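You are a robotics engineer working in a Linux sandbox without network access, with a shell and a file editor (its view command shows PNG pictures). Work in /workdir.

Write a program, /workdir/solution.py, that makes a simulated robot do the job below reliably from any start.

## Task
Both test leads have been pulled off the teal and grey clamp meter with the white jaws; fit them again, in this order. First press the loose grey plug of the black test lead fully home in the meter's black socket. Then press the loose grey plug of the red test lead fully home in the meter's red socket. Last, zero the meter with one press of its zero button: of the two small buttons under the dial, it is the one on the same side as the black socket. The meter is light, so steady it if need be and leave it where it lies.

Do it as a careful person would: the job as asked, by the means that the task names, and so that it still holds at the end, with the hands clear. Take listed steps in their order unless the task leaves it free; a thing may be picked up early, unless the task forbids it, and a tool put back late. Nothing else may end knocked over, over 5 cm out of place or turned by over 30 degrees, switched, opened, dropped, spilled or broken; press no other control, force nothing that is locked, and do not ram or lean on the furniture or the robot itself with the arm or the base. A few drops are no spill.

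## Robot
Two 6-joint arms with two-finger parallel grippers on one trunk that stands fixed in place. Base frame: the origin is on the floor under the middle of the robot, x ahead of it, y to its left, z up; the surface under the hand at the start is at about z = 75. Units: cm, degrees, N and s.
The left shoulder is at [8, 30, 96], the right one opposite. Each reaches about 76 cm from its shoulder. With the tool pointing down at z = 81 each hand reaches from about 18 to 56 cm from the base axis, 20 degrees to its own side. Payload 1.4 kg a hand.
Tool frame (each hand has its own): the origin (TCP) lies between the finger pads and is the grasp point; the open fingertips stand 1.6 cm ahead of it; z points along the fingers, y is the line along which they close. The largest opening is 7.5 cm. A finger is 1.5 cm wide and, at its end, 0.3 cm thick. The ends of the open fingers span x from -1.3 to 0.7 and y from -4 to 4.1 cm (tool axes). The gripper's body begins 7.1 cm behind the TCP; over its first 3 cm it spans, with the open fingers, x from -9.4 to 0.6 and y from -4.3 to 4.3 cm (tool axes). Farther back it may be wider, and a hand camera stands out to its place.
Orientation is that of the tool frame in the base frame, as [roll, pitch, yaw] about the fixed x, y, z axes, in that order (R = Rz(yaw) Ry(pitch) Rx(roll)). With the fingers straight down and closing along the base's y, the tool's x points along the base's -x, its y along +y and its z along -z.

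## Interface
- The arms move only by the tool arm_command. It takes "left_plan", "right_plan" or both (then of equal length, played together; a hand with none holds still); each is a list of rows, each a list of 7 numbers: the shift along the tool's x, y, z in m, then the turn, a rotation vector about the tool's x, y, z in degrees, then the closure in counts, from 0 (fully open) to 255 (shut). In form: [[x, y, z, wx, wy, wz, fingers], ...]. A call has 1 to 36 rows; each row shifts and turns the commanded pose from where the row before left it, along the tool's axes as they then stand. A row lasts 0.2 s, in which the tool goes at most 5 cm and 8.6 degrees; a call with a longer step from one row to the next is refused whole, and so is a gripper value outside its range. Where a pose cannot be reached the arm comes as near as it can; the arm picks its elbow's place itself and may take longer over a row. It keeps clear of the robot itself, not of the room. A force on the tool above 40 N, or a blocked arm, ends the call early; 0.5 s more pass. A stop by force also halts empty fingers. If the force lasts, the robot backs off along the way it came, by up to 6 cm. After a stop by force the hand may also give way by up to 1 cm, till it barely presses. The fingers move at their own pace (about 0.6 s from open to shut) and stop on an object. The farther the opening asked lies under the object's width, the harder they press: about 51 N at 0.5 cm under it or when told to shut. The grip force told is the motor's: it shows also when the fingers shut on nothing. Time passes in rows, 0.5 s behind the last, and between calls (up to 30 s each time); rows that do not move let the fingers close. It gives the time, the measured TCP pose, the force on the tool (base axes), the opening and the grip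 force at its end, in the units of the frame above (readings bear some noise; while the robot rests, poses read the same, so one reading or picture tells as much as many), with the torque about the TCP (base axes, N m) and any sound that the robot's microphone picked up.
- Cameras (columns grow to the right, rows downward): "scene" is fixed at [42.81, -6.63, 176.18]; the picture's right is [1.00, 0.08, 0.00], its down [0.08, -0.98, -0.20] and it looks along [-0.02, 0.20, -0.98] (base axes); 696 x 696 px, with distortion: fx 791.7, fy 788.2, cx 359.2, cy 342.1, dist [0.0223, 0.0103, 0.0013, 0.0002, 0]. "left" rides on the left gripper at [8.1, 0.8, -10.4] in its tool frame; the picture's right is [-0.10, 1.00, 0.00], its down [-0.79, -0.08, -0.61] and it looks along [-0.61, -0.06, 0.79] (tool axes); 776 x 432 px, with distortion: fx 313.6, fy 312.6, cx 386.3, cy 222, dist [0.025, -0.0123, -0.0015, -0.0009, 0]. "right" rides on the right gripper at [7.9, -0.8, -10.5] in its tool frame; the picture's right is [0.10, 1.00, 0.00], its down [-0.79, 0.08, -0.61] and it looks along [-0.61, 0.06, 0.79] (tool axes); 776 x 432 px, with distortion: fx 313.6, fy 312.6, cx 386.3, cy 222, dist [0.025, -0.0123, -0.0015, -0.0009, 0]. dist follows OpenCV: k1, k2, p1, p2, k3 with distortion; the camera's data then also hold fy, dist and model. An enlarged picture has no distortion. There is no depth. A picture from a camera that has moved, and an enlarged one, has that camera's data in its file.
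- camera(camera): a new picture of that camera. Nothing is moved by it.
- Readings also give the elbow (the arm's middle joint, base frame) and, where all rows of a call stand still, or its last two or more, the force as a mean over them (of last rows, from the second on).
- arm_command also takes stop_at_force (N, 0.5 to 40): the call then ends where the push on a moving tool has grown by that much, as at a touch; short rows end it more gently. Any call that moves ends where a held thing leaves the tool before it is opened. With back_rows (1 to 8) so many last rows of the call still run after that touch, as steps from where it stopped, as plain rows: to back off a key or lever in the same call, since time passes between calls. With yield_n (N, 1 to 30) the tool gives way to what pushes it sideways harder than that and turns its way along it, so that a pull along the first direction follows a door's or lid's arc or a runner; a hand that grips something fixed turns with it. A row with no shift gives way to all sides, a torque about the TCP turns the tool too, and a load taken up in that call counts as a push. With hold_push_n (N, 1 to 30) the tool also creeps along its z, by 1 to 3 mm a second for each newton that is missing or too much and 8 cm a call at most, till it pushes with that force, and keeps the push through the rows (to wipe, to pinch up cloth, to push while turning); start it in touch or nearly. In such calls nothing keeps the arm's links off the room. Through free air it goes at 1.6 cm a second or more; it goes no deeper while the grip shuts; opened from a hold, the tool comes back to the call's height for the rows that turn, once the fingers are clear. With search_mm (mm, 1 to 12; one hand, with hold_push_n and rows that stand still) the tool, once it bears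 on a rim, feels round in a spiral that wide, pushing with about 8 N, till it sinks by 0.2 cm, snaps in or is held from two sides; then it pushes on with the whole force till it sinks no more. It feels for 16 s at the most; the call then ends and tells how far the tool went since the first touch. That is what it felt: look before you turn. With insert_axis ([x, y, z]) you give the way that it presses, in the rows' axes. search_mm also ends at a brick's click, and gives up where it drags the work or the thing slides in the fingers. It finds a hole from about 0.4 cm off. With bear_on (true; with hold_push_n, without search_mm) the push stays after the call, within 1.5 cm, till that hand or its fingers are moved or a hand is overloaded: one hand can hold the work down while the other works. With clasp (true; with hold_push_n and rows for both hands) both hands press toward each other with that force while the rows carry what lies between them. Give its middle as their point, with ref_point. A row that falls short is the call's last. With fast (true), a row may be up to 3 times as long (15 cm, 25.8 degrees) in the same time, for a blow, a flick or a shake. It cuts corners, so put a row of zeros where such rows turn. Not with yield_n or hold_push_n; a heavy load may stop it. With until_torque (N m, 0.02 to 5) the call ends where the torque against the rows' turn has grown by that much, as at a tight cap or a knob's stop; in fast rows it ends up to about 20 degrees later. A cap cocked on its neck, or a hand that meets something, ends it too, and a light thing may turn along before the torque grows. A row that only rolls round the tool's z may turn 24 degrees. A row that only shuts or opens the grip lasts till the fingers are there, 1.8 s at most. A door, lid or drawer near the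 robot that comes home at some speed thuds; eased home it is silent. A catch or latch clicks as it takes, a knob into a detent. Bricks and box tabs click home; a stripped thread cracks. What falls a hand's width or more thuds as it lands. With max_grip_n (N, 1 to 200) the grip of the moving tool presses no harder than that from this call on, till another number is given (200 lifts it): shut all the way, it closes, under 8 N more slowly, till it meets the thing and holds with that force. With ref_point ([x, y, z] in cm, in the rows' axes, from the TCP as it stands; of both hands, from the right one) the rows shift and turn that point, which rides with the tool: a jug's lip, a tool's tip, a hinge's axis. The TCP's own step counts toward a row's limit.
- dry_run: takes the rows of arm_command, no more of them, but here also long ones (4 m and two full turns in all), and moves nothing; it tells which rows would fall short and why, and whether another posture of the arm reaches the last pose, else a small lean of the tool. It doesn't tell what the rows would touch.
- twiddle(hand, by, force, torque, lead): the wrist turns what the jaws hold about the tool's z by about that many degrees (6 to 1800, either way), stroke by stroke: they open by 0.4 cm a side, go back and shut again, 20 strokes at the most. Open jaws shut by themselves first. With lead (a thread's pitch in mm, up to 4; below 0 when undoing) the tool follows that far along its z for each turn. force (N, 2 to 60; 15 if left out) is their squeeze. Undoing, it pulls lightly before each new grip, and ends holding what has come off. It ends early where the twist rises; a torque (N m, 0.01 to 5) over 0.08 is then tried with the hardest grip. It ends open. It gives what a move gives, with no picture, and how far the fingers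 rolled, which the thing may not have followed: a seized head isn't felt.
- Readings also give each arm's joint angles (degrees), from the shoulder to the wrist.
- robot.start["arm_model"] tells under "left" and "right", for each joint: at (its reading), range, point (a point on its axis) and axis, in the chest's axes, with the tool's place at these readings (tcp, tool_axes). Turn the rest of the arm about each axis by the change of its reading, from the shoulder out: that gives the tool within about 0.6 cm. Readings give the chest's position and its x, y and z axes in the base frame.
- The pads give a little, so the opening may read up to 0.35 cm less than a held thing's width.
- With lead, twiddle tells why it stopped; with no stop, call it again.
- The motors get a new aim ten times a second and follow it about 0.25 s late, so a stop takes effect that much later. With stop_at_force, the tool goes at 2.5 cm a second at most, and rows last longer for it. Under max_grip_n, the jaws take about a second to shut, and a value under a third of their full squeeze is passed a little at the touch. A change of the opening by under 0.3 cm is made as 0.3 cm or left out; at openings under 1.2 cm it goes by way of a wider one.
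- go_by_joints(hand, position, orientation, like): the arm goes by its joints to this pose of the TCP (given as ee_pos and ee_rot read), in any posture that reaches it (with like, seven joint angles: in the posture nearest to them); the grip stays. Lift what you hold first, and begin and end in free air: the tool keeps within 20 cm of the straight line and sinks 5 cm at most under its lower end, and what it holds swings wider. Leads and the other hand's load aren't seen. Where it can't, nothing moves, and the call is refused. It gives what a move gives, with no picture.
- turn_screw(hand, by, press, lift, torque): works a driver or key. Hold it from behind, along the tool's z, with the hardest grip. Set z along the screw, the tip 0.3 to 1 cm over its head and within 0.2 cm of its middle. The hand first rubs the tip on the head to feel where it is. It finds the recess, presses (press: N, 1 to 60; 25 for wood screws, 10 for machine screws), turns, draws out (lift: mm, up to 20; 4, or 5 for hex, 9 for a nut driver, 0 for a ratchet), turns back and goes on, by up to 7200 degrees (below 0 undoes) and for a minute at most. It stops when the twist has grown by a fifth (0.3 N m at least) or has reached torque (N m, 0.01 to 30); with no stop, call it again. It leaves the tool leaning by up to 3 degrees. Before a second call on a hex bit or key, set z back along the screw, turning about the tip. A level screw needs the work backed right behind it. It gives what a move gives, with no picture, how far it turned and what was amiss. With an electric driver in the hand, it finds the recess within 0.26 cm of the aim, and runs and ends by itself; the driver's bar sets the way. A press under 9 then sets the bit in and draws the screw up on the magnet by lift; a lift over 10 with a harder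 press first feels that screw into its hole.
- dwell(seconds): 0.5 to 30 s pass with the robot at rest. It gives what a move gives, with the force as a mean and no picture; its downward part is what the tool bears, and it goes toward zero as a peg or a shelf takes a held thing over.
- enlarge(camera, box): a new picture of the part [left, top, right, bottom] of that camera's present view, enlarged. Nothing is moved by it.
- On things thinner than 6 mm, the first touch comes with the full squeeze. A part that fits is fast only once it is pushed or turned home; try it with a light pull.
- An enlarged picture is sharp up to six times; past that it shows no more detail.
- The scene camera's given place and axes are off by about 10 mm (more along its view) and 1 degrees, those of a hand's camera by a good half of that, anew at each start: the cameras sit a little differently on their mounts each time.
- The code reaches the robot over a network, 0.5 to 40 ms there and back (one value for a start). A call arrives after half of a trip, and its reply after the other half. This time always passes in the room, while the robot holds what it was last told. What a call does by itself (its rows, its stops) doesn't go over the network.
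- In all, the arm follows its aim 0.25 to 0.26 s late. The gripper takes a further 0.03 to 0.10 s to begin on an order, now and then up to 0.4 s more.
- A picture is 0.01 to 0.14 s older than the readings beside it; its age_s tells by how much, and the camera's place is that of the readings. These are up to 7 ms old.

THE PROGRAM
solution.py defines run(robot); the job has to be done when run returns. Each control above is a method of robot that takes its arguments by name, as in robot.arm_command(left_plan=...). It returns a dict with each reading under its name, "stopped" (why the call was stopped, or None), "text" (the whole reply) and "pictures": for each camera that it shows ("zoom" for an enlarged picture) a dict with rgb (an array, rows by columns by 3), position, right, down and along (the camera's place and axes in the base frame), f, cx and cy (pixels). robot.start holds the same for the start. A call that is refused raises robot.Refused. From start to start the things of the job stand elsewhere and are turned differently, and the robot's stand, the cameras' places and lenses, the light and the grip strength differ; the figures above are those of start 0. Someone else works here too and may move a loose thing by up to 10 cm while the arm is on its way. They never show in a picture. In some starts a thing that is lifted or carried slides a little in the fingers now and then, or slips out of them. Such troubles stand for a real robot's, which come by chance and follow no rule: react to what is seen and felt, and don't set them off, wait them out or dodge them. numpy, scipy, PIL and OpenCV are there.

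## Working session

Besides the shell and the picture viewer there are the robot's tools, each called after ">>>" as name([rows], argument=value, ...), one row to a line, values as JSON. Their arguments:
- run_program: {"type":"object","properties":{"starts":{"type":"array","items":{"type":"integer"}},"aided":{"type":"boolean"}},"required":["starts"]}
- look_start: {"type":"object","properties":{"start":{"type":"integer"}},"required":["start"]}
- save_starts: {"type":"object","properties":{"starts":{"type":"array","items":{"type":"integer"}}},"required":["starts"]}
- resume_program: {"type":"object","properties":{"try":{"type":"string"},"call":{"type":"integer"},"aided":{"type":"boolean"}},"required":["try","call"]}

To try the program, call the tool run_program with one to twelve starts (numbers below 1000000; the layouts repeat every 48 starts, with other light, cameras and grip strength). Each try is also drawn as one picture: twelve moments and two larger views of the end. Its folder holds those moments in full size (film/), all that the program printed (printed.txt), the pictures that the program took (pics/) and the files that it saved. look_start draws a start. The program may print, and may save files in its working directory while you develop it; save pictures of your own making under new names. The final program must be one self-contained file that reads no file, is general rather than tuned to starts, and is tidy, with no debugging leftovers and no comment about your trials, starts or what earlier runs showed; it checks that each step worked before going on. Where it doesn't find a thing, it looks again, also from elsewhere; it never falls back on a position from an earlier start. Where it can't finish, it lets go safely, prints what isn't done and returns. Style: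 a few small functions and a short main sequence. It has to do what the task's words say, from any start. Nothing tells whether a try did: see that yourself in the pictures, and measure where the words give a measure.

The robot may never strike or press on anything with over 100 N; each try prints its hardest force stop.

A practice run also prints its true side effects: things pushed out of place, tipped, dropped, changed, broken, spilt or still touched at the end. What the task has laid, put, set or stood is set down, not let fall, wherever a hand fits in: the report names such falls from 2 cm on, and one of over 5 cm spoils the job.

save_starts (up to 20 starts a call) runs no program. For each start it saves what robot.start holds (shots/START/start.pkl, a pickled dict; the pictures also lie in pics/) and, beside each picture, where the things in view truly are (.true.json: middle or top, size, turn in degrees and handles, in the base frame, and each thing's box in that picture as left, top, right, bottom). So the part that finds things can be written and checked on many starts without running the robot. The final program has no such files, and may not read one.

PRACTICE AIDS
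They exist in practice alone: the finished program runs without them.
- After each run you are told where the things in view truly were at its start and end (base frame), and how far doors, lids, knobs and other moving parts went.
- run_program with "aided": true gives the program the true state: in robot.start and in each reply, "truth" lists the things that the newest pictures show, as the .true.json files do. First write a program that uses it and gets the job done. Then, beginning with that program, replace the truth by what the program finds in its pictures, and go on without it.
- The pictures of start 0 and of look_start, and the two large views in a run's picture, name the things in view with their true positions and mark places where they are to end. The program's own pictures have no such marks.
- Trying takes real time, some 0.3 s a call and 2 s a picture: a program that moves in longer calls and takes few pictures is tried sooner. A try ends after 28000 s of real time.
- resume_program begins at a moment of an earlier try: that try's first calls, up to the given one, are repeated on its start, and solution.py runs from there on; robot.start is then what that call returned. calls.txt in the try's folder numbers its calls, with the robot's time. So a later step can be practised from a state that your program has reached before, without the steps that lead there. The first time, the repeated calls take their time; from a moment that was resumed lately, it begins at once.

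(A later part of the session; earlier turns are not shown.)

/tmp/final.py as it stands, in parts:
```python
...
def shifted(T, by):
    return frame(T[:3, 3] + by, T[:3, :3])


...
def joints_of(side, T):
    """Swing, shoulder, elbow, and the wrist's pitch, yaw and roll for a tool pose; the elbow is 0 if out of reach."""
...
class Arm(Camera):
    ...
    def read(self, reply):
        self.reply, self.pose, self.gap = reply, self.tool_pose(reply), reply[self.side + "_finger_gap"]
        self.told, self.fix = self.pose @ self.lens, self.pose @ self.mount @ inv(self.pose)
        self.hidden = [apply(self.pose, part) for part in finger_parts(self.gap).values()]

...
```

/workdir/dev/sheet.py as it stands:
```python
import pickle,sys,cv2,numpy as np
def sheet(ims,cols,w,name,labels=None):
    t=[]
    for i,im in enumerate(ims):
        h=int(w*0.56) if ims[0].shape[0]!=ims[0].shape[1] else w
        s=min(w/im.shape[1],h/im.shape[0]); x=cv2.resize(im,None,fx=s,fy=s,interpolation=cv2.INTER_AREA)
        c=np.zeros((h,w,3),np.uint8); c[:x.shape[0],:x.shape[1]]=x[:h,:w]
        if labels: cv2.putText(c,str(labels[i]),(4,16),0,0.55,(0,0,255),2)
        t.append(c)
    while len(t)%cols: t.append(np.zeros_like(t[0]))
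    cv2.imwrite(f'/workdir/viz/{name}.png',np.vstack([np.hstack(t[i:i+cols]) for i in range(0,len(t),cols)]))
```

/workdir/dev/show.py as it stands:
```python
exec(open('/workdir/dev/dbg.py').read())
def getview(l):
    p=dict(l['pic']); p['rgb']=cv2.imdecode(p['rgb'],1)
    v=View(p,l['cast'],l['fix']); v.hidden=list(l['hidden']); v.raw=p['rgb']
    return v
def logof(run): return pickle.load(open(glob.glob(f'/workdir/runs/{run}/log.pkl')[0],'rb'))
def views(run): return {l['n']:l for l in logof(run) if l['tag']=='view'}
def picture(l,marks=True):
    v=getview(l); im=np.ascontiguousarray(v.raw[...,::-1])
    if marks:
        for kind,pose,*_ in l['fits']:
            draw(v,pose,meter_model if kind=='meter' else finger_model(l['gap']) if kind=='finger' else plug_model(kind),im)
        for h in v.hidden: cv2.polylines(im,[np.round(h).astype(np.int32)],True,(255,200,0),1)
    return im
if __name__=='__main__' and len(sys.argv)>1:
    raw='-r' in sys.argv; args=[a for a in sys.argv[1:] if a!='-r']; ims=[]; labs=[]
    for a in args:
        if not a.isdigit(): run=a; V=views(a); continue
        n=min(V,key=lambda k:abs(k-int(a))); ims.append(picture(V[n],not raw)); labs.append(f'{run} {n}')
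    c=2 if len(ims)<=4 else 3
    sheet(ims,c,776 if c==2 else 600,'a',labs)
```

```bash
cd /workdir; for s in 14; do echo == $s; grep -v " search " runs/010_start$s/log.txt | cut -c1-150 | awk '$1>=25' ; done
```

```text
== 14
 25  27.4  fit right black [42.64  5.71 74.79] z[0.03 0.04 1.  ] h43 0.97 155 moved [ 0.09 -0.04 -0.02]
 25  27.4  ERR [ 0.06 -0.12 -0.04] 0.4
 26  28.9   move r 4 [42.54  5.85 77.67] lag [-0.21 -0.19 -0.83] F [3.7 2.2 1.8] gap 2.6 lee17
 27  30.2   move r 3 [42.47  5.76 77.45] lag [-0.14 -0.1  -0.61] F [1.  0.1 1. ] gap 0.97 lee17
 28  31.7   move r 5 [42.1   5.28 82.71] lag [0.23 0.38 1.13] F [-0.4  0.1 -2.5] gap 0.97 lee14
 29  31.7  fit right black [42.09  5.26 80.09] z[0.06 0.05 1.  ] h42 0.92 63 moved [-0.05 -0.07 -0.11]
 29  31.7 HELD change [-0.07 -0.02 -0.11] [-0.24 -0.12 -1.1 ]
 29  31.7 DONE pick
 30  34.7   move r 9 [41.76 -7.86 84.35] lag [ 0.5  -0.04  0.58] F [ 4.2  3.2 -1.2] gap 0.97 lee29
 31  34.7  fit right black [41.88 -7.88 81.72] z[0.03 0.03 1.  ] h2 0.93 63 moved [ 0.02  0.05 -0.02]
 31  34.7 HELD change [ 0.02  0.05 -0.02] [0.09 0.07 0.23]
 32  34.7  fit right meter [42.63 -6.13 77.77] z[0.02 0.04 1.  ] h-174 0.99 359 moved [ 0.4   0.96 -0.33]
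 32  34.7 CARRY yaw 174
 33  38.1   move r 8 [43.26 -7.13 83.41] lag [-0.08  0.1  -0.57] F [0.5 0.2 1.8] gap 0.97 lee28
 34  38.1  fit right meter [42.49 -5.87 77.78] z[0.02 0.04 1.  ] h-174 0.95 312 moved [-0.14  0.26  0.01]
 34  38.1  ERR [-0.8   0.4  -1.16] 1.9
 35  40.2   move r 7 [42.43 -6.8  82.25] lag [-0.02  0.18 -0.57] F [-0.9 -1.1  1. ] gap 0.97 lee29
 36  40.2  fit right meter [42.54 -5.85 77.8 ] z[0.02 0.04 1.  ] h-174 0.94 342 moved [0.04 0.01 0.02]
 36  40.2  ERR [0.12 0.09 0.01] 0.6
 37  40.2  fit right black [42.58 -6.8  79.62] z[0.03 0.03 1.  ] h0 0.88 60 moved [ 0.03  0.04 -0.  ]
 37  40.2 HELD change [0.03 0.04 0.  ] [0.11 0.11 0.  ]
 38  42.8   move r 7 [42.63 -6.88 80.94] lag [-0.17  0.28 -0.34] F [-0.4 -1.   0.7] gap 0.97 lee29
 39  42.8  fit right meter [42.53 -5.84 77.8 ] z[0.02 0.04 1.  ] h-174 0.96 347 moved [-0.    0.01  0.  ]
 39  42.8  ERR [-0.14  0.12  0.23] 0.3
 40  45.0   move r 8 [42.47 -6.8  81.12] lag [-0.15  0.31 -0.3 ] F [-2.4 -1.6  1.7] gap 0.97 lee29
 41  45.0  fit right meter [42.54 -5.8  77.78] z[0.02 0.04 1.  ] h-174 0.95 345 moved [ 0.    0.04 -0.02]
 41  45.0  ERR [0.01 0.07 0.03] 0.2
 42  46.8   move r 5 [42.45 -6.65 80.71] lag [-0.12  0.23 -0.85] F [-0.9 -1.4  3.2] gap 0.97 lee29
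 43  46.8  fit right meter [42.52 -5.79 77.77] z[0.02 0.04 1.  ] h-174 0.95 338 moved [-0.01  0.02 -0.02]
 44  48.6   move r 6 [42.41 -6.77 80.63] lag [-2.02 -1.   -2.3 ] F [ 0.3 -1.   8.1] gap 0.97 lee30
 45  50.4   move r 6 [42.31 -6.75 80.59] lag [-3.54 -1.91 -3.87] F [ 0.1 -0.2 13.5] gap 0.97 lee31
 46  51.7 HEARD snap
 46  51.7   move r 4 [42.27 -6.87 80.45] lag [-4.61 -2.41 -4.73] F [ 0.9 -0.2 17.9] gap 0.97 lee31
 47  53.8   move r 8 [42.43 -6.73 80.64] lag [0.02 0.08 0.07] F [2.8 1.4 0.6] gap 0.97 lee29
 47  53.8 PRESS True
 47  53.8 DONE insert
 48  55.1   move r 3 [42.42 -6.74 80.63] lag [0.03 0.09 0.08] F [ 2.7  1.3 -0.4] gap 1.68 lee29
 49  56.5   move r 4 [42.11 -6.98 83.9 ] lag [0.34 0.33 0.81] F [ 0.7  0.1 -2.5] gap 1.68 lee28
 50  56.5  fit right meter [42.54 -6.   77.86] z[0.02 0.04 1.  ] h-174 0.95 315 moved [ 0.01 -0.21  0.09]
 51  56.5  fit right black [42.63 -6.97 78.02] z[0.02 0.03 1.  ] h0 0.87 144 moved [-0.02  0.01 -0.08]
 52  58.1   move r 4 [42.21 -6.91 87.86] lag [0.24 0.26 0.85] F [ 0.3 -0.6 -1.6] gap 1.68 lee25
 52  58.1 DONE fit_plug
 53  61.5   move r 14 [ 25.36 -45.21  93.91] lag [-0.36  0.21  0.09] F [ 2.6 -0.6  0.3] gap 1.68 lee20
 60  61.5  fit scene red [ 25.54 -17.91  76.54] z[-0.04  0.11  0.99] h-40 0.70 130 moved [-0.26 -0.49  1.54]
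 61  70.3   move r 10 [ 25.42 -16.84  83.02] lag [-0.25 -0.33 -0.09] F [3.4 0.3 1.7] gap 2.58 lee26
 61  70.3 mount right [ 0.6  -0.33  0.15] 0.93434346
 62  70.3  fit right red [ 25.67 -16.93  74.88] z[0.05 0.02 1.  ] h-41 0.91 149 moved [ 0.07  1.16 -0.16]
 62  70.3 APPROACH right [ 25.67 -16.93  74.88] z[0.05 0.02 1.  ] h-41 cost 3.5 flip 0 tilt 15 right 0
 63  74.8   move r 9 [ 25.71 -17.17  79.21] lag [-0.17  0.05 -0.17] F [ 1.1 -0.5  2. ] gap 2.58 lee25
 64  74.8  fit right red [ 25.58 -16.67  74.91] z[0.06 0.04 1.  ] h-41 0.88 138 moved [-0.08  0.26  0.04]
 64  74.8  ERR [-0.    0.74 -0.04] 0.8
 65  76.8   move r 7 [ 25.61 -16.34  79.18] lag [-0.05 -0.04 -0.18] F [-0.1 -0.6  1.7] gap 2.58 lee26
 66  76.8  fit right red [ 25.58 -16.65  74.96] z[0.05 0.04 1.  ] h-41 0.85 132 moved [-0.    0.02  0.05]
 66  76.8  ERR [ 0.1  -0.07  0.04] 0.3
 67  78.3   move r 4 [ 25.56 -16.48  77.55] lag [-0.02 -0.06 -0.81] F [-0.5 -0.3  1.1] gap 2.58 lee25
 68  79.7   move r 3 [ 25.52 -16.53  77.5 ] lag [ 0.02 -0.01 -0.76] F [-2.6 -2.   1.7] gap 0.97 lee25
 69  81.2   move r 5 [ 25.33 -16.67  84.1 ] lag [ 0.21  0.13 -0.36] F [ 0.   0.8 -3.1] gap 0.97 lee31
 70  81.2  fit right red [ 25.44 -16.8   81.59] z[0.03 0.01 1.  ] h-41 0.89 63 moved [ 0.15  0.05 -0.56]
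 70  81.2 HELD change [ 0.09  0.18 -0.54] [ 3.29 -0.37  0.44]
 70  81.2 DONE pick
 71  87.3   move r 24 [42.33 -5.06 85.52] lag [ 0.27  0.32 -0.99] F [-4.6 -2.6  0.2] gap 0.97 lee23
 72  87.3  fit right red [42.31 -5.08 82.95] z[0.02 0.04 1.  ] h88 0.98 78 moved [ 0.08 -0.12 -0.05]
 72  87.3 HELD change [-0.12 -0.08 -0.06] [-0.56 -0.01 -0.78]
 73  87.3  fit right meter [42.36 -6.02 77.75] z[0.03 0.04 1.  ] h-174 0.80 350 moved [-0.18 -0.02 -0.11]
 73  87.3 CARRY yaw -96
 74  91.7   move r 8 [42.8 -4.5 82.4] lag [-0.18  0.1  -1.33] F [0.1 0.4 1.4] gap 0.97 lee24
 75  91.7  fit right meter [42.43 -6.   77.9 ] z[0.03 0.03 1.  ] h-173 0.80 239 moved [0.07 0.02 0.15]
 75  91.7  ERR [-0.42 -0.23 -0.18] 1.3
 76  94.0   move r 8 [42.33 -4.91 81.89] lag [-0.11  0.27 -0.99] F [1.6 0.3 1.7] gap 0.97 lee25
 77  94.0  fit right meter [42.42 -5.96 77.88] z[0.03 0.03 1.  ] h-174 0.79 227 moved [-0.    0.04 -0.02]
 77  94.0  ERR [0.08 0.2  0.32] 0.6
 78  96.3   move r 8 [42.27 -4.65 82.18] lag [ 0.02  0.2  -0.95] F [0.6 0.9 0.7] gap 0.97 lee25
 79  96.3  fit right meter [42.42 -6.   77.9 ] z[0.03 0.03 1.  ] h-174 0.81 236 moved [-0.01 -0.03  0.02]
 79  96.3  ERR [ 0.12 -0.09  0.05] 0.3
 80  96.3  fit right red [42.24 -4.69 79.64] z[0.02 0.03 1.  ] h91 0.94 77 moved [ 0.02 -0.05  0.03]
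 80  96.3 HELD change [-0.05 -0.02  0.03] [-0.41  0.12  0.01]
 81  99.0   move r 7 [42.62 -4.63 81.55] lag [-0.25  0.1  -1.4 ] F [ 1.2 -0.4  0.6] gap 0.97 lee25
 82  99.0  fit right meter [42.39 -5.96 77.86] z[0.03 0.03 1.  ] h-174 0.77 223 moved [-0.03  0.04 -0.03]
 82  99.0  ERR [-0.3  -0.08 -0.48] 0.5
 83 101.3   move r 8 [42.44 -4.66 81.02] lag [-0.37  0.06 -1.35] F [ 0.8 -0.2  1.7] gap 0.97 lee25
 84 101.3  fit right meter [42.45 -5.98 77.95] z[0.03 0.04 1.  ] h-174 0.74 214 moved [ 0.06 -0.03  0.08]
 85 101.3  fit right meter [42.44 -5.97 77.93] z[0.03 0.03 1.  ] h-174 0.72 268 moved [ 0.05 -0.01  0.06]
 85 101.3  ERR [-0.07 -0.05  0.11] 0.3
 86 105.8   move r 8 [42.32 -4.79 80.94] lag [-0.32  0.14 -1.16] F [-3.9 -3.2  0.6] gap 0.97 lee25
 87 105.8  fit right meter [42.43 -5.95 77.93] z[0.03 0.04 1.  ] h-173 0.74 214 moved [-0.01  0.02  0.  ]
 88 105.8  fit right meter [42.46 -5.97 77.94] z[0.02 0.03 1.  ] h-174 0.74 274 moved [ 0.02 -0.    0.01]
 88 105.8  ERR [0.07 0.07 0.2 ] 0.5
 89 110.1   move r 8 [42.25 -4.62 81.07] lag [-0.19  0.04 -1.09] F [1.  0.1 1.2] gap 0.97 lee25
 90 110.1  fit right meter [42.44 -5.93 77.89] z[0.03 0.03 1.  ] h-173 0.76 219 moved [-0.02  0.05 -0.04]
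 90 110.1  ERR [ 0.11 -0.05  0.03] 0.4
 91 112.5   move r 8 [42.34 -4.66 81.3 ] lag [-0.16  0.03 -1.29] F [-0.3  0.4  1.1] gap 0.97 lee25
 92 112.5  fit right meter [42.45 -5.96 77.87] z[0.03 0.03 1.  ] h-173 0.74 217 moved [ 0.01 -0.03 -0.03]
 93 112.5  fit right meter [42.46 -5.98 77.88] z[0.03 0.03 1.  ] h-174 0.71 267 moved [ 0.02 -0.05 -0.02]
 93 112.5  ERR [ 0.05 -0.07 -0.22] 0.3
 94 116.7   move r 7 [42.45 -4.67 80.74] lag [-0.21 -0.02 -1.95] F [-1.8 -1.8  4.4] gap 0.97 lee25
 95 116.7  fit right meter [42.55 -6.07 77.92] z[0.03 0.04 1.  ] h-174 0.71 206 moved [ 0.09 -0.09  0.04]
 96 116.7  fit right meter [42.54 -6.05 77.9 ] z[0.03 0.03 1.  ] h-174 0.69 255 moved [ 0.08 -0.08  0.02]
 97 120.4   move r 4 [42.35 -4.77 80.72] lag [-1.44 -0.89 -2.37] F [0.2 0.4 5.4] gap 0.97 lee26
 98 122.0   move r 5 [42.13 -4.72 80.67] lag [-2.46 -1.74 -4.  ] F [ 1.1 -0.2 12.3] gap 0.97 lee26
 99 123.3   move r 4 [41.86 -4.78 80.37] lag [-3.04 -2.24 -4.77] F [-1.2 -0.9 14.1] gap 0.97 lee26
100 124.6   move r 4 [41.81 -4.82 80.33] lag [-3.87 -2.77 -5.75] F [-0.5 -0.2 17.8] gap 0.97 lee27
101 125.9   move r 4 [41.76 -4.91 80.26] lag [-4.72 -3.27 -6.65] F [-0.9  0.  22.2] gap 0.97 lee27
102 127.3   move r 4 [41.57 -4.98 80.09] lag [-5.45 -3.8  -7.41] F [ 0.   0.7 26.9] gap 0.97 lee27
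103 130.2   move r 12 [42.1  -4.78 80.98] lag [ 0.35  0.11 -0.24] F [ 3.8  3.4 -1.6] gap 0.97 lee25
103 130.2 PRESS False
104 131.5   move r 4 [42.01 -4.84 82.02] lag [0.44 0.17 0.32] F [ 0.   0.1 -2.6] gap 0.97 lee24
105 133.6   move r 8 [43.08 -4.75 83.73] lag [-0.15  0.16 -1.2 ] F [-0.7 -1.   2.1] gap 0.97 lee24
106 133.6  fit right meter [42.48 -6.08 77.84] z[0.03 0.03 1.  ] h-174 0.86 258 moved [-0.06 -0.03 -0.05]
106 133.6  ERR [-0.68 -0.06 -1.58] 2.1
107 135.8   move r 7 [42.46 -4.77 82.17] lag [-0.17  0.14 -1.22] F [ 0.2 -0.7  0.9] gap 0.97 lee24
108 135.8  fit right meter [42.48 -5.99 77.89] z[0.03 0.03 1.  ] h-174 0.82 234 moved [-0.    0.09  0.04]
108 135.8  ERR [-0.01  0.08  0.02] 0.3
109 135.8  fit right red [42.43 -4.79 79.64] z[0.   0.04 1.  ] h90 0.92 73 moved [0.02 0.02 0.01]
109 135.8 HELD change [ 0.02 -0.02  0.02] [-1.42  0.38 -0.35]
110 138.6   move r 7 [42.51 -4.79 81.02] lag [-0.23  0.15 -1.16] F [-2.9 -3.   0.4] gap 0.97 lee24
111 138.6  fit right meter [42.53 -6.04 77.98] z[0.03 0.04 1.  ] h-174 0.74 213 moved [ 0.06 -0.05  0.09]
112 138.6  fit right meter [42.52 -6.02 77.96] z[0.03 0.03 1.  ] h-174 0.74 275 moved [ 0.04 -0.03  0.07]
112 138.6  ERR [-0.01 -0.01  0.12] 0.6
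113 142.0   move r 5 [42.48 -4.71 80.75] lag [-0.21  0.06 -1.77] F [ 0.9 -0.8  3.9] gap 0.97 lee24
114 142.0  fit right meter [42.59 -5.9  77.95] z[0.03 0.04 1.  ] h-173 0.74 212 moved [ 0.07  0.12 -0.  ]
115 142.0  fit right meter [42.57 -5.87 77.92] z[0.03 0.03 1.  ] h-174 0.70 259 moved [ 0.05  0.15 -0.04]
116 145.6   move r 4 [42.45 -4.88 80.72] lag [-1.33 -0.75 -2.34] F [-3.4 -2.9  5.6] gap 0.97 lee25
117 147.1   move r 5 [42.38 -4.85 80.66] lag [-2.36 -1.52 -3.97] F [ 2.   1.1 11.4] gap 0.97 lee25
118 148.4   move r 4 [42.35 -4.89 80.62] lag [-3.09 -1.99 -5.01] F [ 0.3  0.1 15.9] gap 0.97 lee25
119 149.7   move r 4 [42.33 -4.91 80.55] lag [-3.86 -2.5  -5.98] F [ 0.9 -0.5 18.1] gap 0.97 lee26
120 151.0 HEARD snap
120 151.0   move r 4 [42.18 -5.03 80.3 ] lag [-4.52 -2.94 -6.73] F [ 0.7  0.3 23. ] gap 0.97 lee26
121 153.6   move r 10 [42.41 -4.87 80.68] lag [0.07 0.16 0.07] F [-1.2 -0.7 -2.9] gap 0.97 lee24
121 153.6 PRESS True
121 153.6 DONE insert
122 154.9 HEARD pop
122 154.9   move r 3 [42.28 -4.93 80.83] lag [ 0.2   0.22 -0.08] F [ 1.3 -0.4 -1.8] gap 1.68 lee24
123 156.2   move r 4 [42.27 -4.95 84.56] lag [0.21 0.24 0.19] F [ 0.8  0.3 -1.4] gap 1.68 lee22
124 156.2  fit right meter [42.39 -6.13 77.96] z[0.03 0.03 1.  ] h-173 0.75 225 moved [-0.17 -0.26  0.04]
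125 156.2  fit right red [42.52 -6.1  78.84] z[-0.28  0.48  0.83] h65 0.21 30 moved [ 0.26 -1.18  0.72]
126 156.2  fit right red [37.03 -0.84 75.57] z[0.08 0.97 0.22] h-5 0.77 111 moved [-5.23  4.09 -2.55]
127 161.3   move r 4 [42.39 -4.91 88.57] lag [0.09 0.2  0.18] F [ 0.3  0.  -2. ] gap 1.68 lee19
127 161.3 DONE fit_plug
128 165.8   move r 18 [ 25.05 -44.92  94.45] lag [-0.05 -0.08 -0.45] F [ 4.6 -2.8  2.7] gap 1.68 lee20
129 170.0   move l 18 [39.33 -7.38 86.5 ] lag [-0.03  0.02 -0.64] F [-5.1  6.5 -2. ] gap 3.02 lee17
130 170.0  fit left finger [39.26 -7.56 86.46] z[ 0.39  0.01 -0.92] h-172 0.90 198 moved [-0.07 -0.18 -0.04]
130 170.0 mount left [-0.1   0.17 -0.01] 0.89989257
131 170.0  fit left meter [42.56 -5.09 78.31] z[-0.01 -0.03  1.  ] h-173 0.82 245 moved [0.17 1.04 0.35]
132 173.7   move l 3 [39.17 -6.85 84.55] lag [-0.    0.08 -0.58] F [-4.   6.2 -0.4] gap 0.0 lee18
133 173.7  fit left meter [42.56 -5.18 78.28] z[-0.01 -0.03  1.  ] h-173 0.85 264 moved [-0.   -0.1  -0.03]
134 175.8   move l 7 [39.18 -7.15 82.17] lag [ 0.03  0.44 -0.79] F [0.3 0.  2.1] gap 0.0 lee19
135 175.8  fit left meter [42.72 -5.1  78.31] z[-0.01 -0.03  1.  ] h-173 0.85 249 moved [0.16 0.09 0.03]
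135 175.8  ERR [ 0.18  0.43 -0.18] 0.7
136 178.0   move l 7 [39.4  -6.74 80.71] lag [-0.01  0.51 -0.7 ] F [-1.1  0.   0.4] gap 0.0 lee19
137 178.0  fit left meter [42.71 -5.18 78.3 ] z[-0.01 -0.03  1.  ] h-173 0.83 228 moved [-0.01 -0.08 -0.01]
137 178.0  ERR [-0.03 -0.04  0.06] 0.5
138 179.9   move l 6 [39.41 -6.73 80.15] lag [-0.04  0.46 -1.28] F [ 0.1 -1.1  5. ] gap 0.0 lee20
139 179.9  fit left meter [42.73 -5.18 78.23] z[-0.01 -0.04  1.  ] h-173 0.84 213 moved [ 0.02 -0.   -0.07]
140 181.3   move l 3 [39.37 -6.75 80.15] lag [-0.68  0.6  -1.2 ] F [-0.2 -0.7  4.1] gap 0.0 lee19
141 182.4   move l 3 [39.3  -6.77 80.13] lag [-1.09  1.02 -1.96] F [-0.7  2.   3.5] gap 0.0 lee20
142 183.6   move l 3 [39.26 -6.77 80.09] lag [-1.55  1.43 -2.67] F [-0.1  0.3  6.7] gap 0.0 lee20
143 184.7   move l 3 [39.28 -6.73 80.05] lag [-2.08  1.81 -3.37] F [-1.6  2.8  7.4] gap 0.0 lee20
144 186.2   move l 5 [39.4 -6.8 80.2] lag [ 0.01  0.07 -0.05] F [-3.7  3.4  1.8] gap 0.0 lee19
144 186.2 PRESS False
145 187.9   move l 6 [39.21 -6.5  85.17] lag [ 0.2  -0.23  0.98] F [-0.7 -0.9 -3.6] gap 0.0 lee16
145 187.9 DONE zero_meter
146 192.1   move l 18 [25.22 45.07 93.86] lag [-0.22 -0.07  0.14] F [2.9 0.6 1.8] gap 0.0 lee20
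```

```bash
cd /workdir; python dev/show.py 010_start14 -r 80 109 114 124 126 139; ls runs/010_start14 runs/010_start14/film
```

```text
runs/010_start14:
calls.txt
film
film.png
log.pkl
log.txt
pics
printed.txt
solution.py

runs/010_start14/film:
00_0s.png
01_10s.png
02_32s.png
03_45s.png
04_56s.png
05_77s.png
06_94s.png
07_117s.png
08_130s.png
09_147s.png
10_176s.png
11_192s.png
```

View /workdir/viz/a.png

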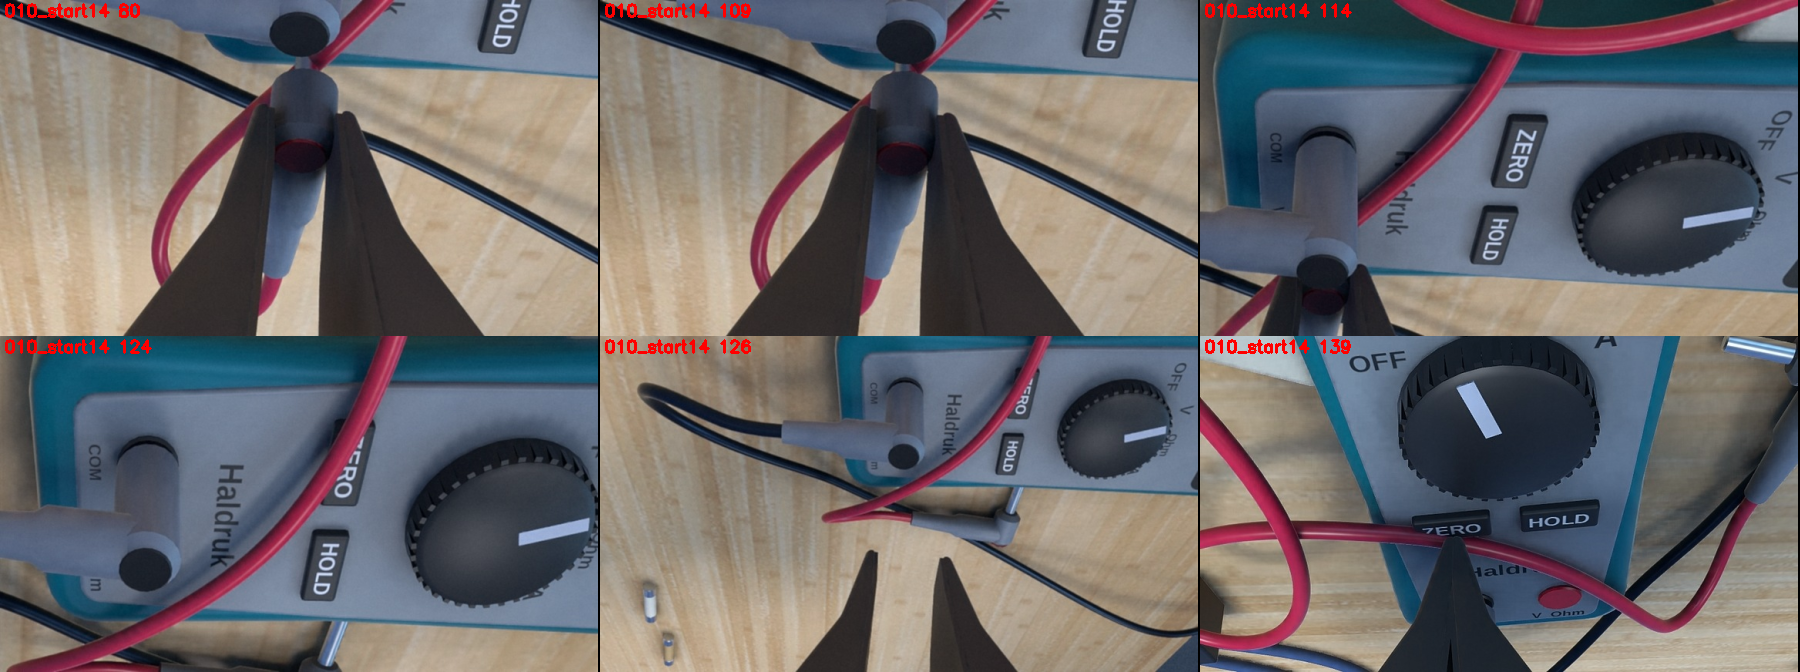

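```bash
cd /workdir; python - <<'EOF'
exec(open('dev/sheet.py').read())
import glob
fs=sorted(glob.glob('runs/010_start14/film/*.png'))
ims=[cv2.imread(fs[i]) for i in (0,4,5,6,10,11)]
print(ims[0].shape)
sheet(ims,3,600,'a')
EOF
```

```text
(400, 640, 3)
```

View /workdir/viz/a.png

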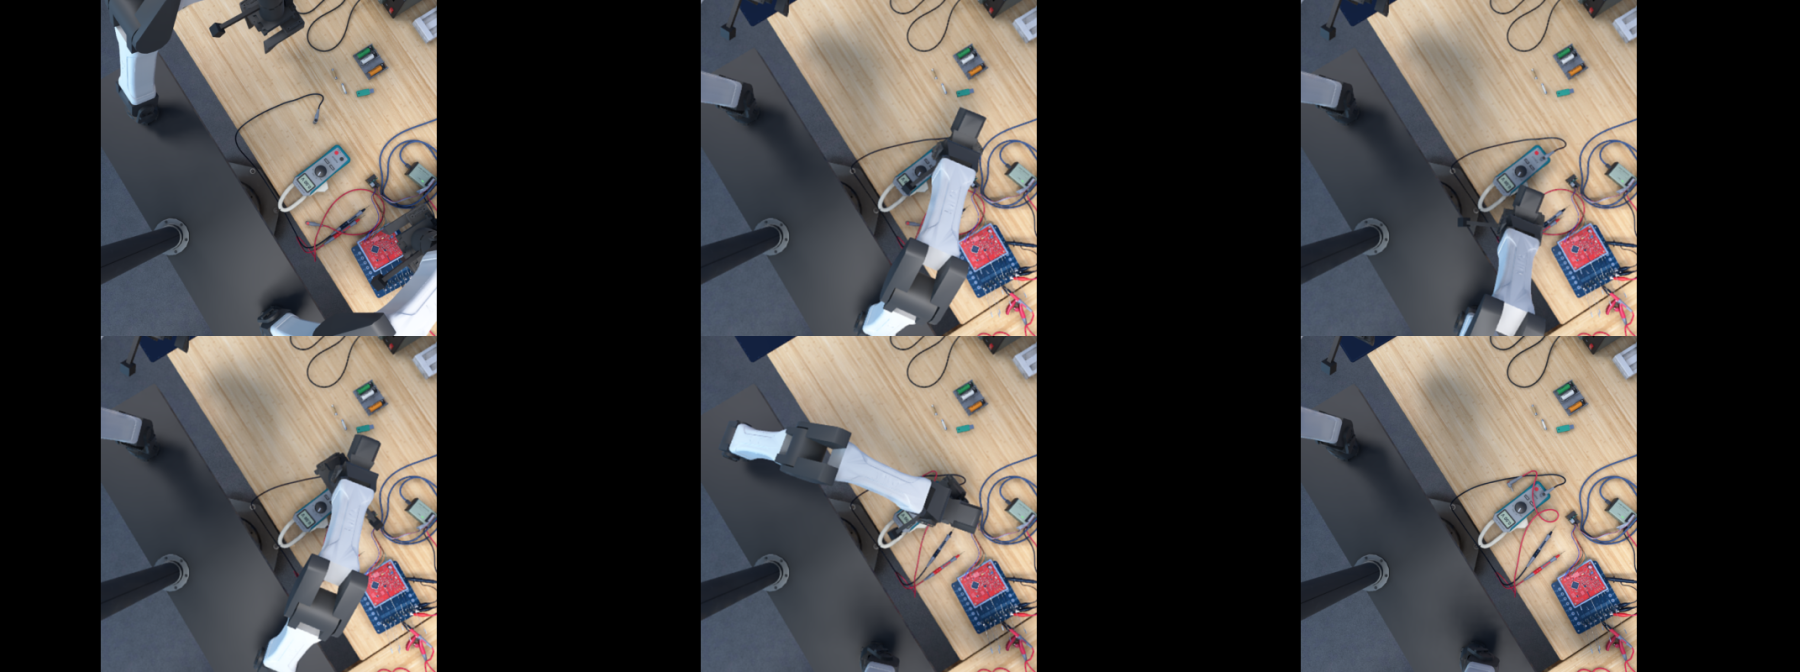

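```bash
cd /workdir; cat > dev/t15.py <<'EOF'
exec(open('/workdir/dev/show.py').read().split("if __name__")[0])
def jl(run,lo,hi):
    for l in logof(run):
        if l['tag']=='move' and lo<=l['n']<=hi:
            a,p=joints_of(l['side'],l['aim']),joints_of(l['side'],l['pose'])
            s=np.where(joints_of(l['side'], shifted(l['aim'], -0.5 * Z)) - a > -0.03, 1, -1)
            print(l['n'],'q',p,'lag',a-p,s)
jl('010_start4',31,46); print(); jl('010_start4',79,105); print(); jl('010_start4',124,142); print(); jl('010_start14',74,94)
EOF
python dev/t15.py; grep -n "arm_command" runs/010_start4/calls.txt | sed -n 12,13p | cut -c1-900; for s in 29 3 13 30; do echo == $s; grep -v " search " runs/010_start$s/log.txt | cut -c1-150 | tail -n 22 | grep -v "^  File\|^    " ; done
```

```text
31 q [-33.36  53.27  48.13  50.25   6.7  -22.76] lag [ 0.26  0.24  0.3  -0.19  0.66  0.23] [ 1  1  1 -1  1  1]
33 q [-32.94  53.49  47.56  51.25   8.19 -23.31] lag [ 0.17  0.6   0.34 -0.54  0.7   0.36] [ 1  1  1 -1  1  1]
35 q [-32.99  54.05  47.42  51.13   8.38 -23.29] lag [ 0.2   0.44  0.46 -0.7   0.39  0.54] [ 1  1  1 -1  1  1]
38 q [-32.93  57.19  42.84  55.54   7.39 -23.42] lag [ 0.17  0.38  0.73 -0.72  0.6   0.27] [ 1  1  1 -1  1  1]
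40 q [-32.96  57.41  42.92  55.84   7.49 -23.6 ] lag [ 0.23  0.18  0.62 -0.78  0.49  0.19] [ 1  1  1 -1  1  1]
42 q [-33.03  56.97  43.43  55.17   7.56 -24.11] lag [ 0.2   0.48 -0.17 -0.01  0.6   0.57] [ 1  1  1 -1  1  1]
44 q [-32.81  57.62  41.98  56.3    7.21 -22.84] lag [ 0.23  0.05  0.68 -0.6   0.6   0.24] [ 1  1  1 -1  1  1]
46 q [-32.77  57.64  43.11  54.92   7.17 -22.68] lag [ 0.2   0.5   1.03 -1.15  0.63  0.09] [ 1  1  1 -1  1  1]

79 q [-33.28  56.63  41.96  56.87 -16.03  52.01] lag [ 0.14  0.69  0.58 -0.82  0.46  0.4 ] [ 1  1  1 -1  1  1]
81 q [-33.39  57.89  41.26  57.09 -14.61  51.98] lag [-0.07 -0.01  0.95 -0.96  0.38  0.17] [ 1  1  1 -1  1  1]
84 q [-33.61  57.51  41.17  57.45 -15.02  52.13] lag [ 0.03  0.13  0.52 -0.63  0.25  0.3 ] [ 1  1  1 -1  1  1]
87 q [-33.7   57.59  43.06  55.31 -14.91  51.81] lag [ 0.13  0.25  0.65 -0.96  0.26  0.21] [ 1  1  1 -1  1  1]
90 q [-33.67  57.68  42.6   55.4  -15.06  51.97] lag [ 0.3   0.76  0.36 -0.55  0.04  0.35] [ 1  1  1 -1  1  1]
93 q [-33.43  58.48  42.32  55.71 -15.19  51.92] lag [ 0.24  0.48  0.36 -0.52  0.1   0.48] [ 1  1  1 -1  1  1]
96 q [-33.45  58.23  43.    55.5  -15.74  51.97] lag [ 0.1   0.17  0.22 -0.57  0.65  0.31] [ 1  1  1 -1  1  1]
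99 q [-33.58  57.01  43.65  54.82 -14.92  51.81] lag [ 0.07  0.99 -0.4  -0.1   0.39  0.28] [ 1  1  1 -1  1  1]
102 q [-33.7   58.34  42.11  55.88 -15.06  51.81] lag [ 0.19  0.45  0.6  -0.76  0.3   0.22] [ 1  1  1 -1  1  1]
105 q [-33.63  58.55  42.57  55.18 -15.03  51.96] lag [ 0.18  0.66  1.63 -1.94  0.26  0.13] [ 1  1  1 -1  1  1]

124 q [ 32.63  59.05  40.73  45.84  18.66 -35.21] lag [ 0.03  0.05  1.12 -0.92  0.52  0.01] [ 1  1  1 -1  1  1]
127 q [ 32.56  58.81  40.92  44.51  19.55 -35.33] lag [ 0.02  0.18  0.59 -0.49  0.43  0.17] [ 1  1  1 -1  1  1]
130 q [ 32.44  58.75  42.71  42.26  19.54 -35.19] lag [ 0.09  0.92  0.06 -0.16  0.46  0.2 ] [ 1  1  1 -1  1  1]
133 q [ 32.47  59.72  41.41  43.02  19.78 -35.22] lag [ 0.15  0.75  0.69 -0.54  0.24  0.34] [ 1  1  1 -1  1  1]
136 q [ 32.65  59.6   43.19  41.84  19.43 -34.93] lag [ 0.08  0.7  -0.47  0.29  0.37  0.14] [ 1  1  1 -1  1  1]
139 q [ 32.54  59.55  41.61  43.36  19.43 -35.17] lag [ 0.07  0.87 -0.41 -0.18  0.54  0.1 ] [ 1  1  1 -1  1  1]
142 q [ 32.66  60.46  41.98  41.52  19.36 -35.06] lag [ 0.04  1.17  0.04 -0.39  0.57  0.08] [ 1  1  1 -1  1  1]

74 q [ 35.94  42.77  66.67  48.48   9.02 -55.41] lag [ 0.    1.46  0.59 -1.47  0.62  0.1 ] [ 1  1  1 -1  1  1]
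76 q [ 35.48  42.5   68.32  47.74   9.93 -54.79] lag [ 0.15  1.13  0.38 -1.37  0.55  0.12] [ 1  1  1 -1  1  1]
78 q [ 35.83  41.88  68.75  47.28   9.84 -54.71] lag [-0.08  1.3   0.01 -1.1   0.68  0.14] [ 1  1  1 -1  1  1]
81 q [ 35.39  42.93  68.41  46.4   10.34 -54.53] lag [ 0.12  1.62  0.52 -1.37  0.47 -0.01] [ 1  1  1 -1  1  1]
83 q [ 35.58  43.39  68.88  45.89  10.14 -54.72] lag [ 0.12  1.41  0.76 -1.36  0.56  0.09] [ 1  1  1 -1  1  1]
86 q [ 35.4   43.2   69.41  45.65  10.45 -54.51] lag [ 0.31  1.25  0.61 -1.26  0.17  0.23] [ 1  1  1 -1  1  1]
89 q [ 35.86  42.9   69.66  45.41   9.88 -54.6 ] lag [ 0.03  1.29  0.36 -1.07  0.36  0.33] [ 1  1  1 -1  1  1]
91 q [ 35.56  42.81  69.23  45.92  10.36 -54.5 ] lag [ 0.06  1.7   0.12 -0.98  0.23  0.07] [ 1  1  1 -1  1  1]
94 q [ 35.46  43.49  69.4   45.09  10.38 -54.59] lag [ 0.04  2.22  0.82 -2.19  0.23  0.05] [ 1  1  1 -1  1  1]
35:35 41.0 s arm_command
38:38 43.9 s arm_command
== 29
<run_path>.Trouble: the meter is not where it was

== 3
<run_path>.Trouble: the plug is not in the fingers

== 13
<run_path>.Trouble: the meter is not to be seen

== 30
<run_path>.Trouble: the hand does not come to its place
```

```bash
cd /workdir; for s in 29 30; do echo == $s; grep -v " search \|^  File\|^    " runs/010_start$s/log.txt | cut -c1-150 | head -n 42 ; done; echo; echo == 3; grep -v " search \|^  File\|^    " runs/010_start3/log.txt | cut -c1-150 | tail -n 42 | grep -v "^$"| head -30
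```

```text
== 29
  1   2.3   move l 8 [25.09 44.91 94.01] lag [-0.09  0.09 -0.01] F [3.1 2.1 1.1] gap 7.5 lee20
  2   4.4   move r 8 [ 24.87 -45.03  94.1 ] lag [ 0.13  0.03 -0.1 ] F [ 1.6 -0.6  1.7] gap 7.5 lee20
  9   4.4  fit scene meter [62.32 -7.32 79.21] z[-0.01  0.11  0.99] h8 0.96 425 moved [-0.36  0.23  1.11]
 16   4.4  fit scene black [45.21 -5.01 76.24] z[-0.1   0.11  0.99] h117 0.97 164 moved [ 0.05 -0.08  1.24]
 17  19.0   move r 22 [45.02 -5.38 83.76] lag [ 0.08  0.44 -0.27] F [-10.1  -2.5  -0.3] gap 2.6 lee19
 18  19.0  fit right finger [44.75 -5.19 84.06] z[-0.24  0.54 -0.8 ] h-62 0.31 65 moved [-0.27  0.19  0.3 ]
 18  19.0 mount right [0. 0. 0.] 0.0
 19  19.0  fit right black [45.91 -3.93 75.54] z[-0.16  0.07  0.98] h118 0.95 149 moved [0.37 1.18 0.49]
 19  19.0 APPROACH right [45.91 -3.93 75.54] z[-0.16  0.07  0.98] h118 cost 4.7 flip 0 tilt 45 right 0
 20  24.2   move r 8 [46.   -4.02 80.74] lag [-0.42  0.14 -0.71] F [-1.  -0.3  1.7] gap 2.6 lee17
 21  24.2  fit right black [45.8  -4.16 75.59] z[-0.16  0.06  0.98] h118 0.91 126 moved [-0.1  -0.23  0.05]
 21  24.2  ERR [-0.59 -0.59 -0.4 ] 0.8
 22  26.6   move r 8 [45.21 -4.63 79.9 ] lag [-0.21  0.16 -0.26] F [ 0.5 -0.2  1.2] gap 2.6 lee17
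 23  26.6  fit right black [45.76 -4.22 75.65] z[-0.17  0.06  0.98] h118 0.83 114 moved [-0.05 -0.07  0.07]
 23  26.6  ERR [ 0.18 -0.03  0.51] 0.6
 24  28.8   move r 8 [45.58 -4.68 80.7 ] lag [-0.41  0.17 -0.56] F [-1.6 -1.2  1.4] gap 2.6 lee17
 25  28.8  fit right black [45.78 -4.18 75.64] z[-0.16  0.06  0.98] h118 0.86 119 moved [ 0.03  0.04 -0.01]
 25  28.8  ERR [-0.19  0.05 -0.31] 0.8
 26  31.1   move r 8 [45.44 -4.44 80.44] lag [-0.45 -0.02 -0.6 ] F [ 0.5 -0.2  1.6] gap 2.6 lee18
 27  31.1  fit right black [45.77 -4.18 75.66] z[-0.17  0.07  0.98] h118 0.88 124 moved [-0.01  0.01  0.02]
 27  31.1  ERR [-0.07 -0.17 -0.03] 0.6
 28  32.7   move r 4 [45.53 -4.69 78.25] lag [-0.22 -0.1  -0.7 ] F [0.1 0.5 1.2] gap 2.6 lee17
 29  34.0   move r 3 [45.52 -4.69 78.2 ] lag [-0.21 -0.1  -0.65] F [-1.4  0.1  2.1] gap 0.99 lee17
 30  35.5   move r 5 [44.85 -5.12 83.52] lag [0.46 0.33 1.03] F [ 0.   1.1 -3.5] gap 0.99 lee17
 31  35.5  fit right black [44.93 -5.17 81.05] z[-0.24  0.28  0.93] h117 0.70 44 moved [ 0.17 -0.6   0.03]
 31  35.5 HELD change [-0.61  0.13 -0.04] [-0.49 13.46 -0.3 ]
 31  35.5 DONE pick
 32  39.0   move r 11 [62.2  -6.46 84.88] lag [ 0.32 -0.08 -0.31] F [-7.8 -1.8  0.3] gap 0.99 lee13
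 33  39.0  fit right black [62.39 -5.92 82.43] z[-0.07 -0.08  0.99] h71 0.77 56 moved [ 0.02  0.02 -0.04]
 33  39.0 HELD change [ 0.03 -0.01 -0.04] [  0.45 -12.18   2.61]
 34  39.0  fit right meter [63.75 -6.72 79.54] z[-0.04  0.08  1.  ] h13 0.33 124 moved [0.91 0.72 1.44]
 41  39.0  fit scene meter [ 41.87 -25.84  87.84] z[0.31 0.43 0.85] h176 0.07 30 moved [-2.57  3.76  9.74]
 42  39.0  fit scene meter [ 46.03 -25.44  82.36] z[-0.16 -0.25  0.95] h-47 0.05 22 moved [-1.37  1.69  4.26]
 43  39.0  fit scene meter [ 40.81 -22.17  75.93] z[-0.07 -0.41  0.91] h-92 0.08 35 moved [ 0.09  0.08 -2.17]
 44  39.0  fit scene meter [62.15 -7.28 79.59] z[0.   0.11 0.99] h8 0.41 184 moved [-0.86  0.31  1.49]
 45  39.0  fit scene meter [ 29.06 -31.92  79.51] z[-0.27 -0.32  0.91] h-62 0.06 28 moved [0.31 0.64 1.41]
 46  39.0  fit scene meter [ 23.36 -30.62  80.95] z[ 0.09 -0.14  0.99] h-15 0.04 19 moved [-0.49  0.72  2.85]
 47  39.0  fit scene meter [ 37.68 -39.45  78.13] z[-0.39 -0.33  0.86] h-173 0.04 16 moved [-0.96 -0.81  0.03]
 48  39.0  fit scene meter [26.17 -7.62 76.42] z[-0.41  0.    0.91] h160 0.06 25 moved [-0.11 -0.05 -1.68]
 49  39.0  fit scene meter [ 28.53 -17.77  81.17] z[-0.52 -0.28  0.81] h-173 0.04 17 moved [-0.59  0.68  3.07]
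 50  39.0  fit scene meter [ 50.43 -27.05  77.76] z[-0.15  0.06  0.99] h-63 0.05 23 moved [-0.   -0.13 -0.34]
 51  64.2   move l 13 [29.83 24.17 97.81] lag [ 0.17 -0.17  0.19] F [-2.3  1.8 -1.8] gap 7.5 lee7
== 30
  1   2.3   move l 8 [25.09 45.1  94.  ] lag [-0.09 -0.1  -0.  ] F [2.  0.5 0.7] gap 7.5 lee20
  2   4.4   move r 8 [ 25.06 -45.05  93.94] lag [-0.06  0.05  0.06] F [ 4.7 -1.4  0.7] gap 7.5 lee20
  9   4.4  fit scene meter [58.34 12.48 76.81] z[-0.01  0.02  1.  ] h170 0.92 375 moved [ 0.64  0.55 -1.29]
 16   4.4  fit scene black [41.14  5.12 74.51] z[-0.05  0.    1.  ] h-150 0.86 146 moved [-0.22  0.   -0.49]
 17  17.2   move l 15 [39.97  4.97 83.65] lag [ 0.21 -0.26 -0.17] F [-1.9  2.5  1. ] gap 2.64 lee31
 18  17.2  fit left finger [40.92  5.58 83.3 ] z[ 0.46  0.25 -0.85] h-149 0.60 134 moved [ 0.95  0.61 -0.35]
 18  17.2 mount left [ 0.78 -0.05 -0.89] 0.6046282
 19  17.2  fit left black [40.67  7.24 74.78] z[ 0.04 -0.03  1.  ] h37 0.63 105 moved [-0.39  2.28 -0.24]
 19  17.2 APPROACH left [40.67  7.24 74.78] z[ 0.04 -0.03  1.  ] h37 cost 1.6 flip 0 tilt 25 right 0
 20  22.0   move l 8 [40.79  6.17 79.91] lag [ 0.03  0.44 -0.49] F [0.3 0.3 1.8] gap 2.64 lee29
 21  22.0  fit left black [40.72  7.31 75.03] z[ 0.08 -0.09  0.99] h48 0.42 59 moved [0.05 0.07 0.25]
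 22  22.0  fit left black [41.09  7.3  74.84] z[ 0.02 -0.04  1.  ] h-151 0.97 114 moved [0.42 0.06 0.06]
 22  22.0  ERR [ 0.75  1.18 -0.27] 172.3
 23  26.5   move l 35 [41.    6.79 80.07] lag [ 0.54  0.96 -0.9 ] F [-7.   6.9  0.8] gap 2.64 lee-10
 24  26.5  fit left black [40.88  7.15 75.1 ] z[ 0.03 -0.04  1.  ] h-150 0.81 134 moved [-0.22 -0.16  0.26]
 24  26.5  ERR [ 0.37  0.41 -0.17] 132.3
 25  27.3   move l 29 [41.07  6.88 80.08] lag [-0.04  0.9  -1.06] F [-2.1  1.9  1.1] gap 2.64 lee36
 26  27.3  fit left black [40.92  7.2  75.11] z[ 0.03 -0.04  1.  ] h-150 0.81 134 moved [0.04 0.05 0.01]
 26  27.3  ERR [ 0.34  0.37 -0.17] 132.3
 27  28.2   move l 29 [41.16  6.93 80.05] lag [ 0.15  0.51 -1.23] F [ 0.6 -0.5  1.6] gap 2.64 lee-39
 28  28.2  fit left black [40.93  7.17 75.11] z[ 0.03 -0.04  1.  ] h-150 0.81 136 moved [ 0.01 -0.03  0.01]
 28  28.2  ERR [ 0.26  0.31 -0.14] 131.9
 29  29.0   move l 29 [41.2   7.13 80.02] lag [ 0.16  0.67 -1.32] F [-7.1  4.8  0.6] gap 2.64 lee27
 30  29.0  fit left black [40.92  7.18 75.11] z[ 0.03 -0.04  1.  ] h-150 0.82 137 moved [-0.01  0.01 -0.01]
 30  29.0  ERR [ 0.23  0.12 -0.11] 131.6
 31  29.9   move l 28 [41.31  7.25 80.01] lag [-0.17  0.53 -1.41] F [-1.8  2.1  0.9] gap 2.64 lee32
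 32  29.9  fit left black [40.92  7.17 75.13] z[ 0.03 -0.04  1.  ] h-150 0.81 137 moved [-0.   -0.01  0.02]
 32  29.9  ERR [ 0.12 -0.01 -0.09] 131.1
 33  30.8   move l 29 [41.36  7.33 80.04] lag [-0.24  0.35 -1.53] F [-2.   1.   0.4] gap 2.64 lee-65
 34  30.8  fit left black [40.92  7.18 75.12] z[ 0.03 -0.04  1.  ] h-150 0.82 139 moved [ 0.01  0.01 -0.01]
 34  30.8  ERR [ 0.07 -0.08 -0.12] 131.0
 35  31.7   move l 28 [41.46  7.5  80.02] lag [-0.2   0.18 -1.63] F [-2.4  0.6  0.2] gap 2.64 lee32
 36  31.7  fit left black [40.91  7.16 75.13] z[ 0.03 -0.04  1.  ] h-150 0.81 137 moved [-0.01 -0.02  0.02]
 36  31.7  ERR [-0.03 -0.25 -0.09] 130.6
 37  32.6   move l 28 [41.58  7.65 80.02] lag [-0.37  0.36 -1.7 ] F [-0.4 -0.6  0.9] gap 2.64 lee27
 37  32.6 TROUBLE in pick the hand does not come to its place
 37  32.6 TROUBLE in fit_plug the hand does not come to its place
 37  32.6 Traceback (most recent call last):
<run_path>.Trouble: the hand does not come to its place


== 3
 52  63.2 HEARD snap
 52  63.2   move l 6 [50.88 -0.85 80.58] lag [-6.92  5.02 -7.88] F [-1.   0.9 17.2] gap 0.99 lee18
 53  66.4   move l 13 [51.29 -1.05 81.05] lag [ 0.18 -0.01  0.1 ] F [-6.2  4.4 -0.9] gap 0.99 lee16
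 53  66.4 PRESS True
 53  66.4 DONE insert
 54  67.9   move l 3 [51.27 -1.06 81.06] lag [0.2  0.   0.09] F [ 0.1  0.7 -1.4] gap 1.69 lee16
 55  69.2   move l 4 [51.35 -1.   84.02] lag [ 0.12 -0.06  1.13] F [ 0.   0.3 -2.1] gap 1.69 lee14
 56  69.2  fit left meter [51.49 -2.54 78.29] z[ 0.04 -0.04  1.  ] h-11 0.81 243 moved [-0.22 -0.05  0.14]
 57  69.2  fit left black [51.62 -1.53 78.51] z[ 0.04 -0.04  1.  ] h-41 0.76 120 moved [-0.07  0.05 -0.01]
 58  70.8   move l 4 [51.37 -0.97 87.96] lag [ 0.1  -0.09  1.19] F [ 0.   1.  -3.3] gap 1.69 lee10
 58  70.8 DONE fit_plug
 59  75.0   move l 18 [25.44 45.03 93.86] lag [-0.44 -0.03  0.14] F [3.4 2.1 0.8] gap 1.69 lee20
 66  75.0  fit scene red [32.85 -3.57 75.82] z[0.26 0.47 0.84] h-13 0.88 163 moved [-0.14 -0.21  0.82]
 67  85.1   move r 15 [33.72 -3.21 83.28] lag [ 0.09  0.26 -0.3 ] F [-2.5 -3.4  0. ] gap 3.3 lee33
 68  85.1  fit right finger [33.27 -3.53 83.62] z[ 0.32 -0.1  -0.94] h169 0.83 183 moved [-0.45 -0.32  0.34]
 68  85.1 mount right [-0.25  0.41  0.43] 0.83181816
 69  85.1  fit right red [32.8  -2.51 75.96] z[0.26 0.42 0.87] h-13 0.83 129 moved [0.05 1.06 0.79]
 70  90.7   move r 6 [34.02  0.85 83.38] lag [ 0.02  0.18 -0.42] F [-1.6 -5.4  0.6] gap 2.6 lee14
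 71  90.7  fit right finger [33.56  0.63 83.7 ] z[ 0.49 -0.44 -0.75] h-170 0.69 149 moved [-0.46 -0.22  0.32]
 71  90.7 mount right [-0.25  0.41  0.43] 0.83181816
 72  90.7  fit right red [32.4  -2.48 75.17] z[0.25 0.39 0.88] h-13 0.82 128 moved [-0.4   0.04 -0.79]
 73  95.5   move r 6 [33.48 -1.53 82.66] lag [ 0.04 -0.01  0.32] F [ 2.9  3.7 -1.3] gap 3.1 lee30
 74  95.5  fit right finger [33.02 -1.84 82.98] z[ 0.32 -0.17 -0.93] h171 0.83 182 moved [-0.46 -0.31  0.32]
 74  95.5 mount right [-0.25  0.41  0.43] 0.83181816
 75  95.5  fit right red [32.98 -2.64 75.66] z[0.25 0.41 0.88] h-14 0.84 128 moved [ 0.58 -0.16  0.49]
 75  95.5 APPROACH right [32.98 -2.64 75.66] z[0.25 0.41 0.88] h-14 cost 10.9 flip 0 tilt 30 right 0
 76 101.0   move r 10 [34.09 -0.63 80.48] lag [-0.49 -0.1  -0.65] F [-0.3 -1.9  1.6] gap 2.6 lee12
 77 101.0  fit right red [34.15 -3.23 74.42] z[0.39 0.35 0.85] h-17 0.37 48 moved [ 1.17 -0.59 -1.24]
 78 101.0  fit right red [32.47 -2.67 75.19] z[0.25 0.41 0.88] h-13 0.94 144 moved [-0.51 -0.04 -0.47]
 78 101.0  ERR [-1.06 -0.19 -1.43] 1.4
```

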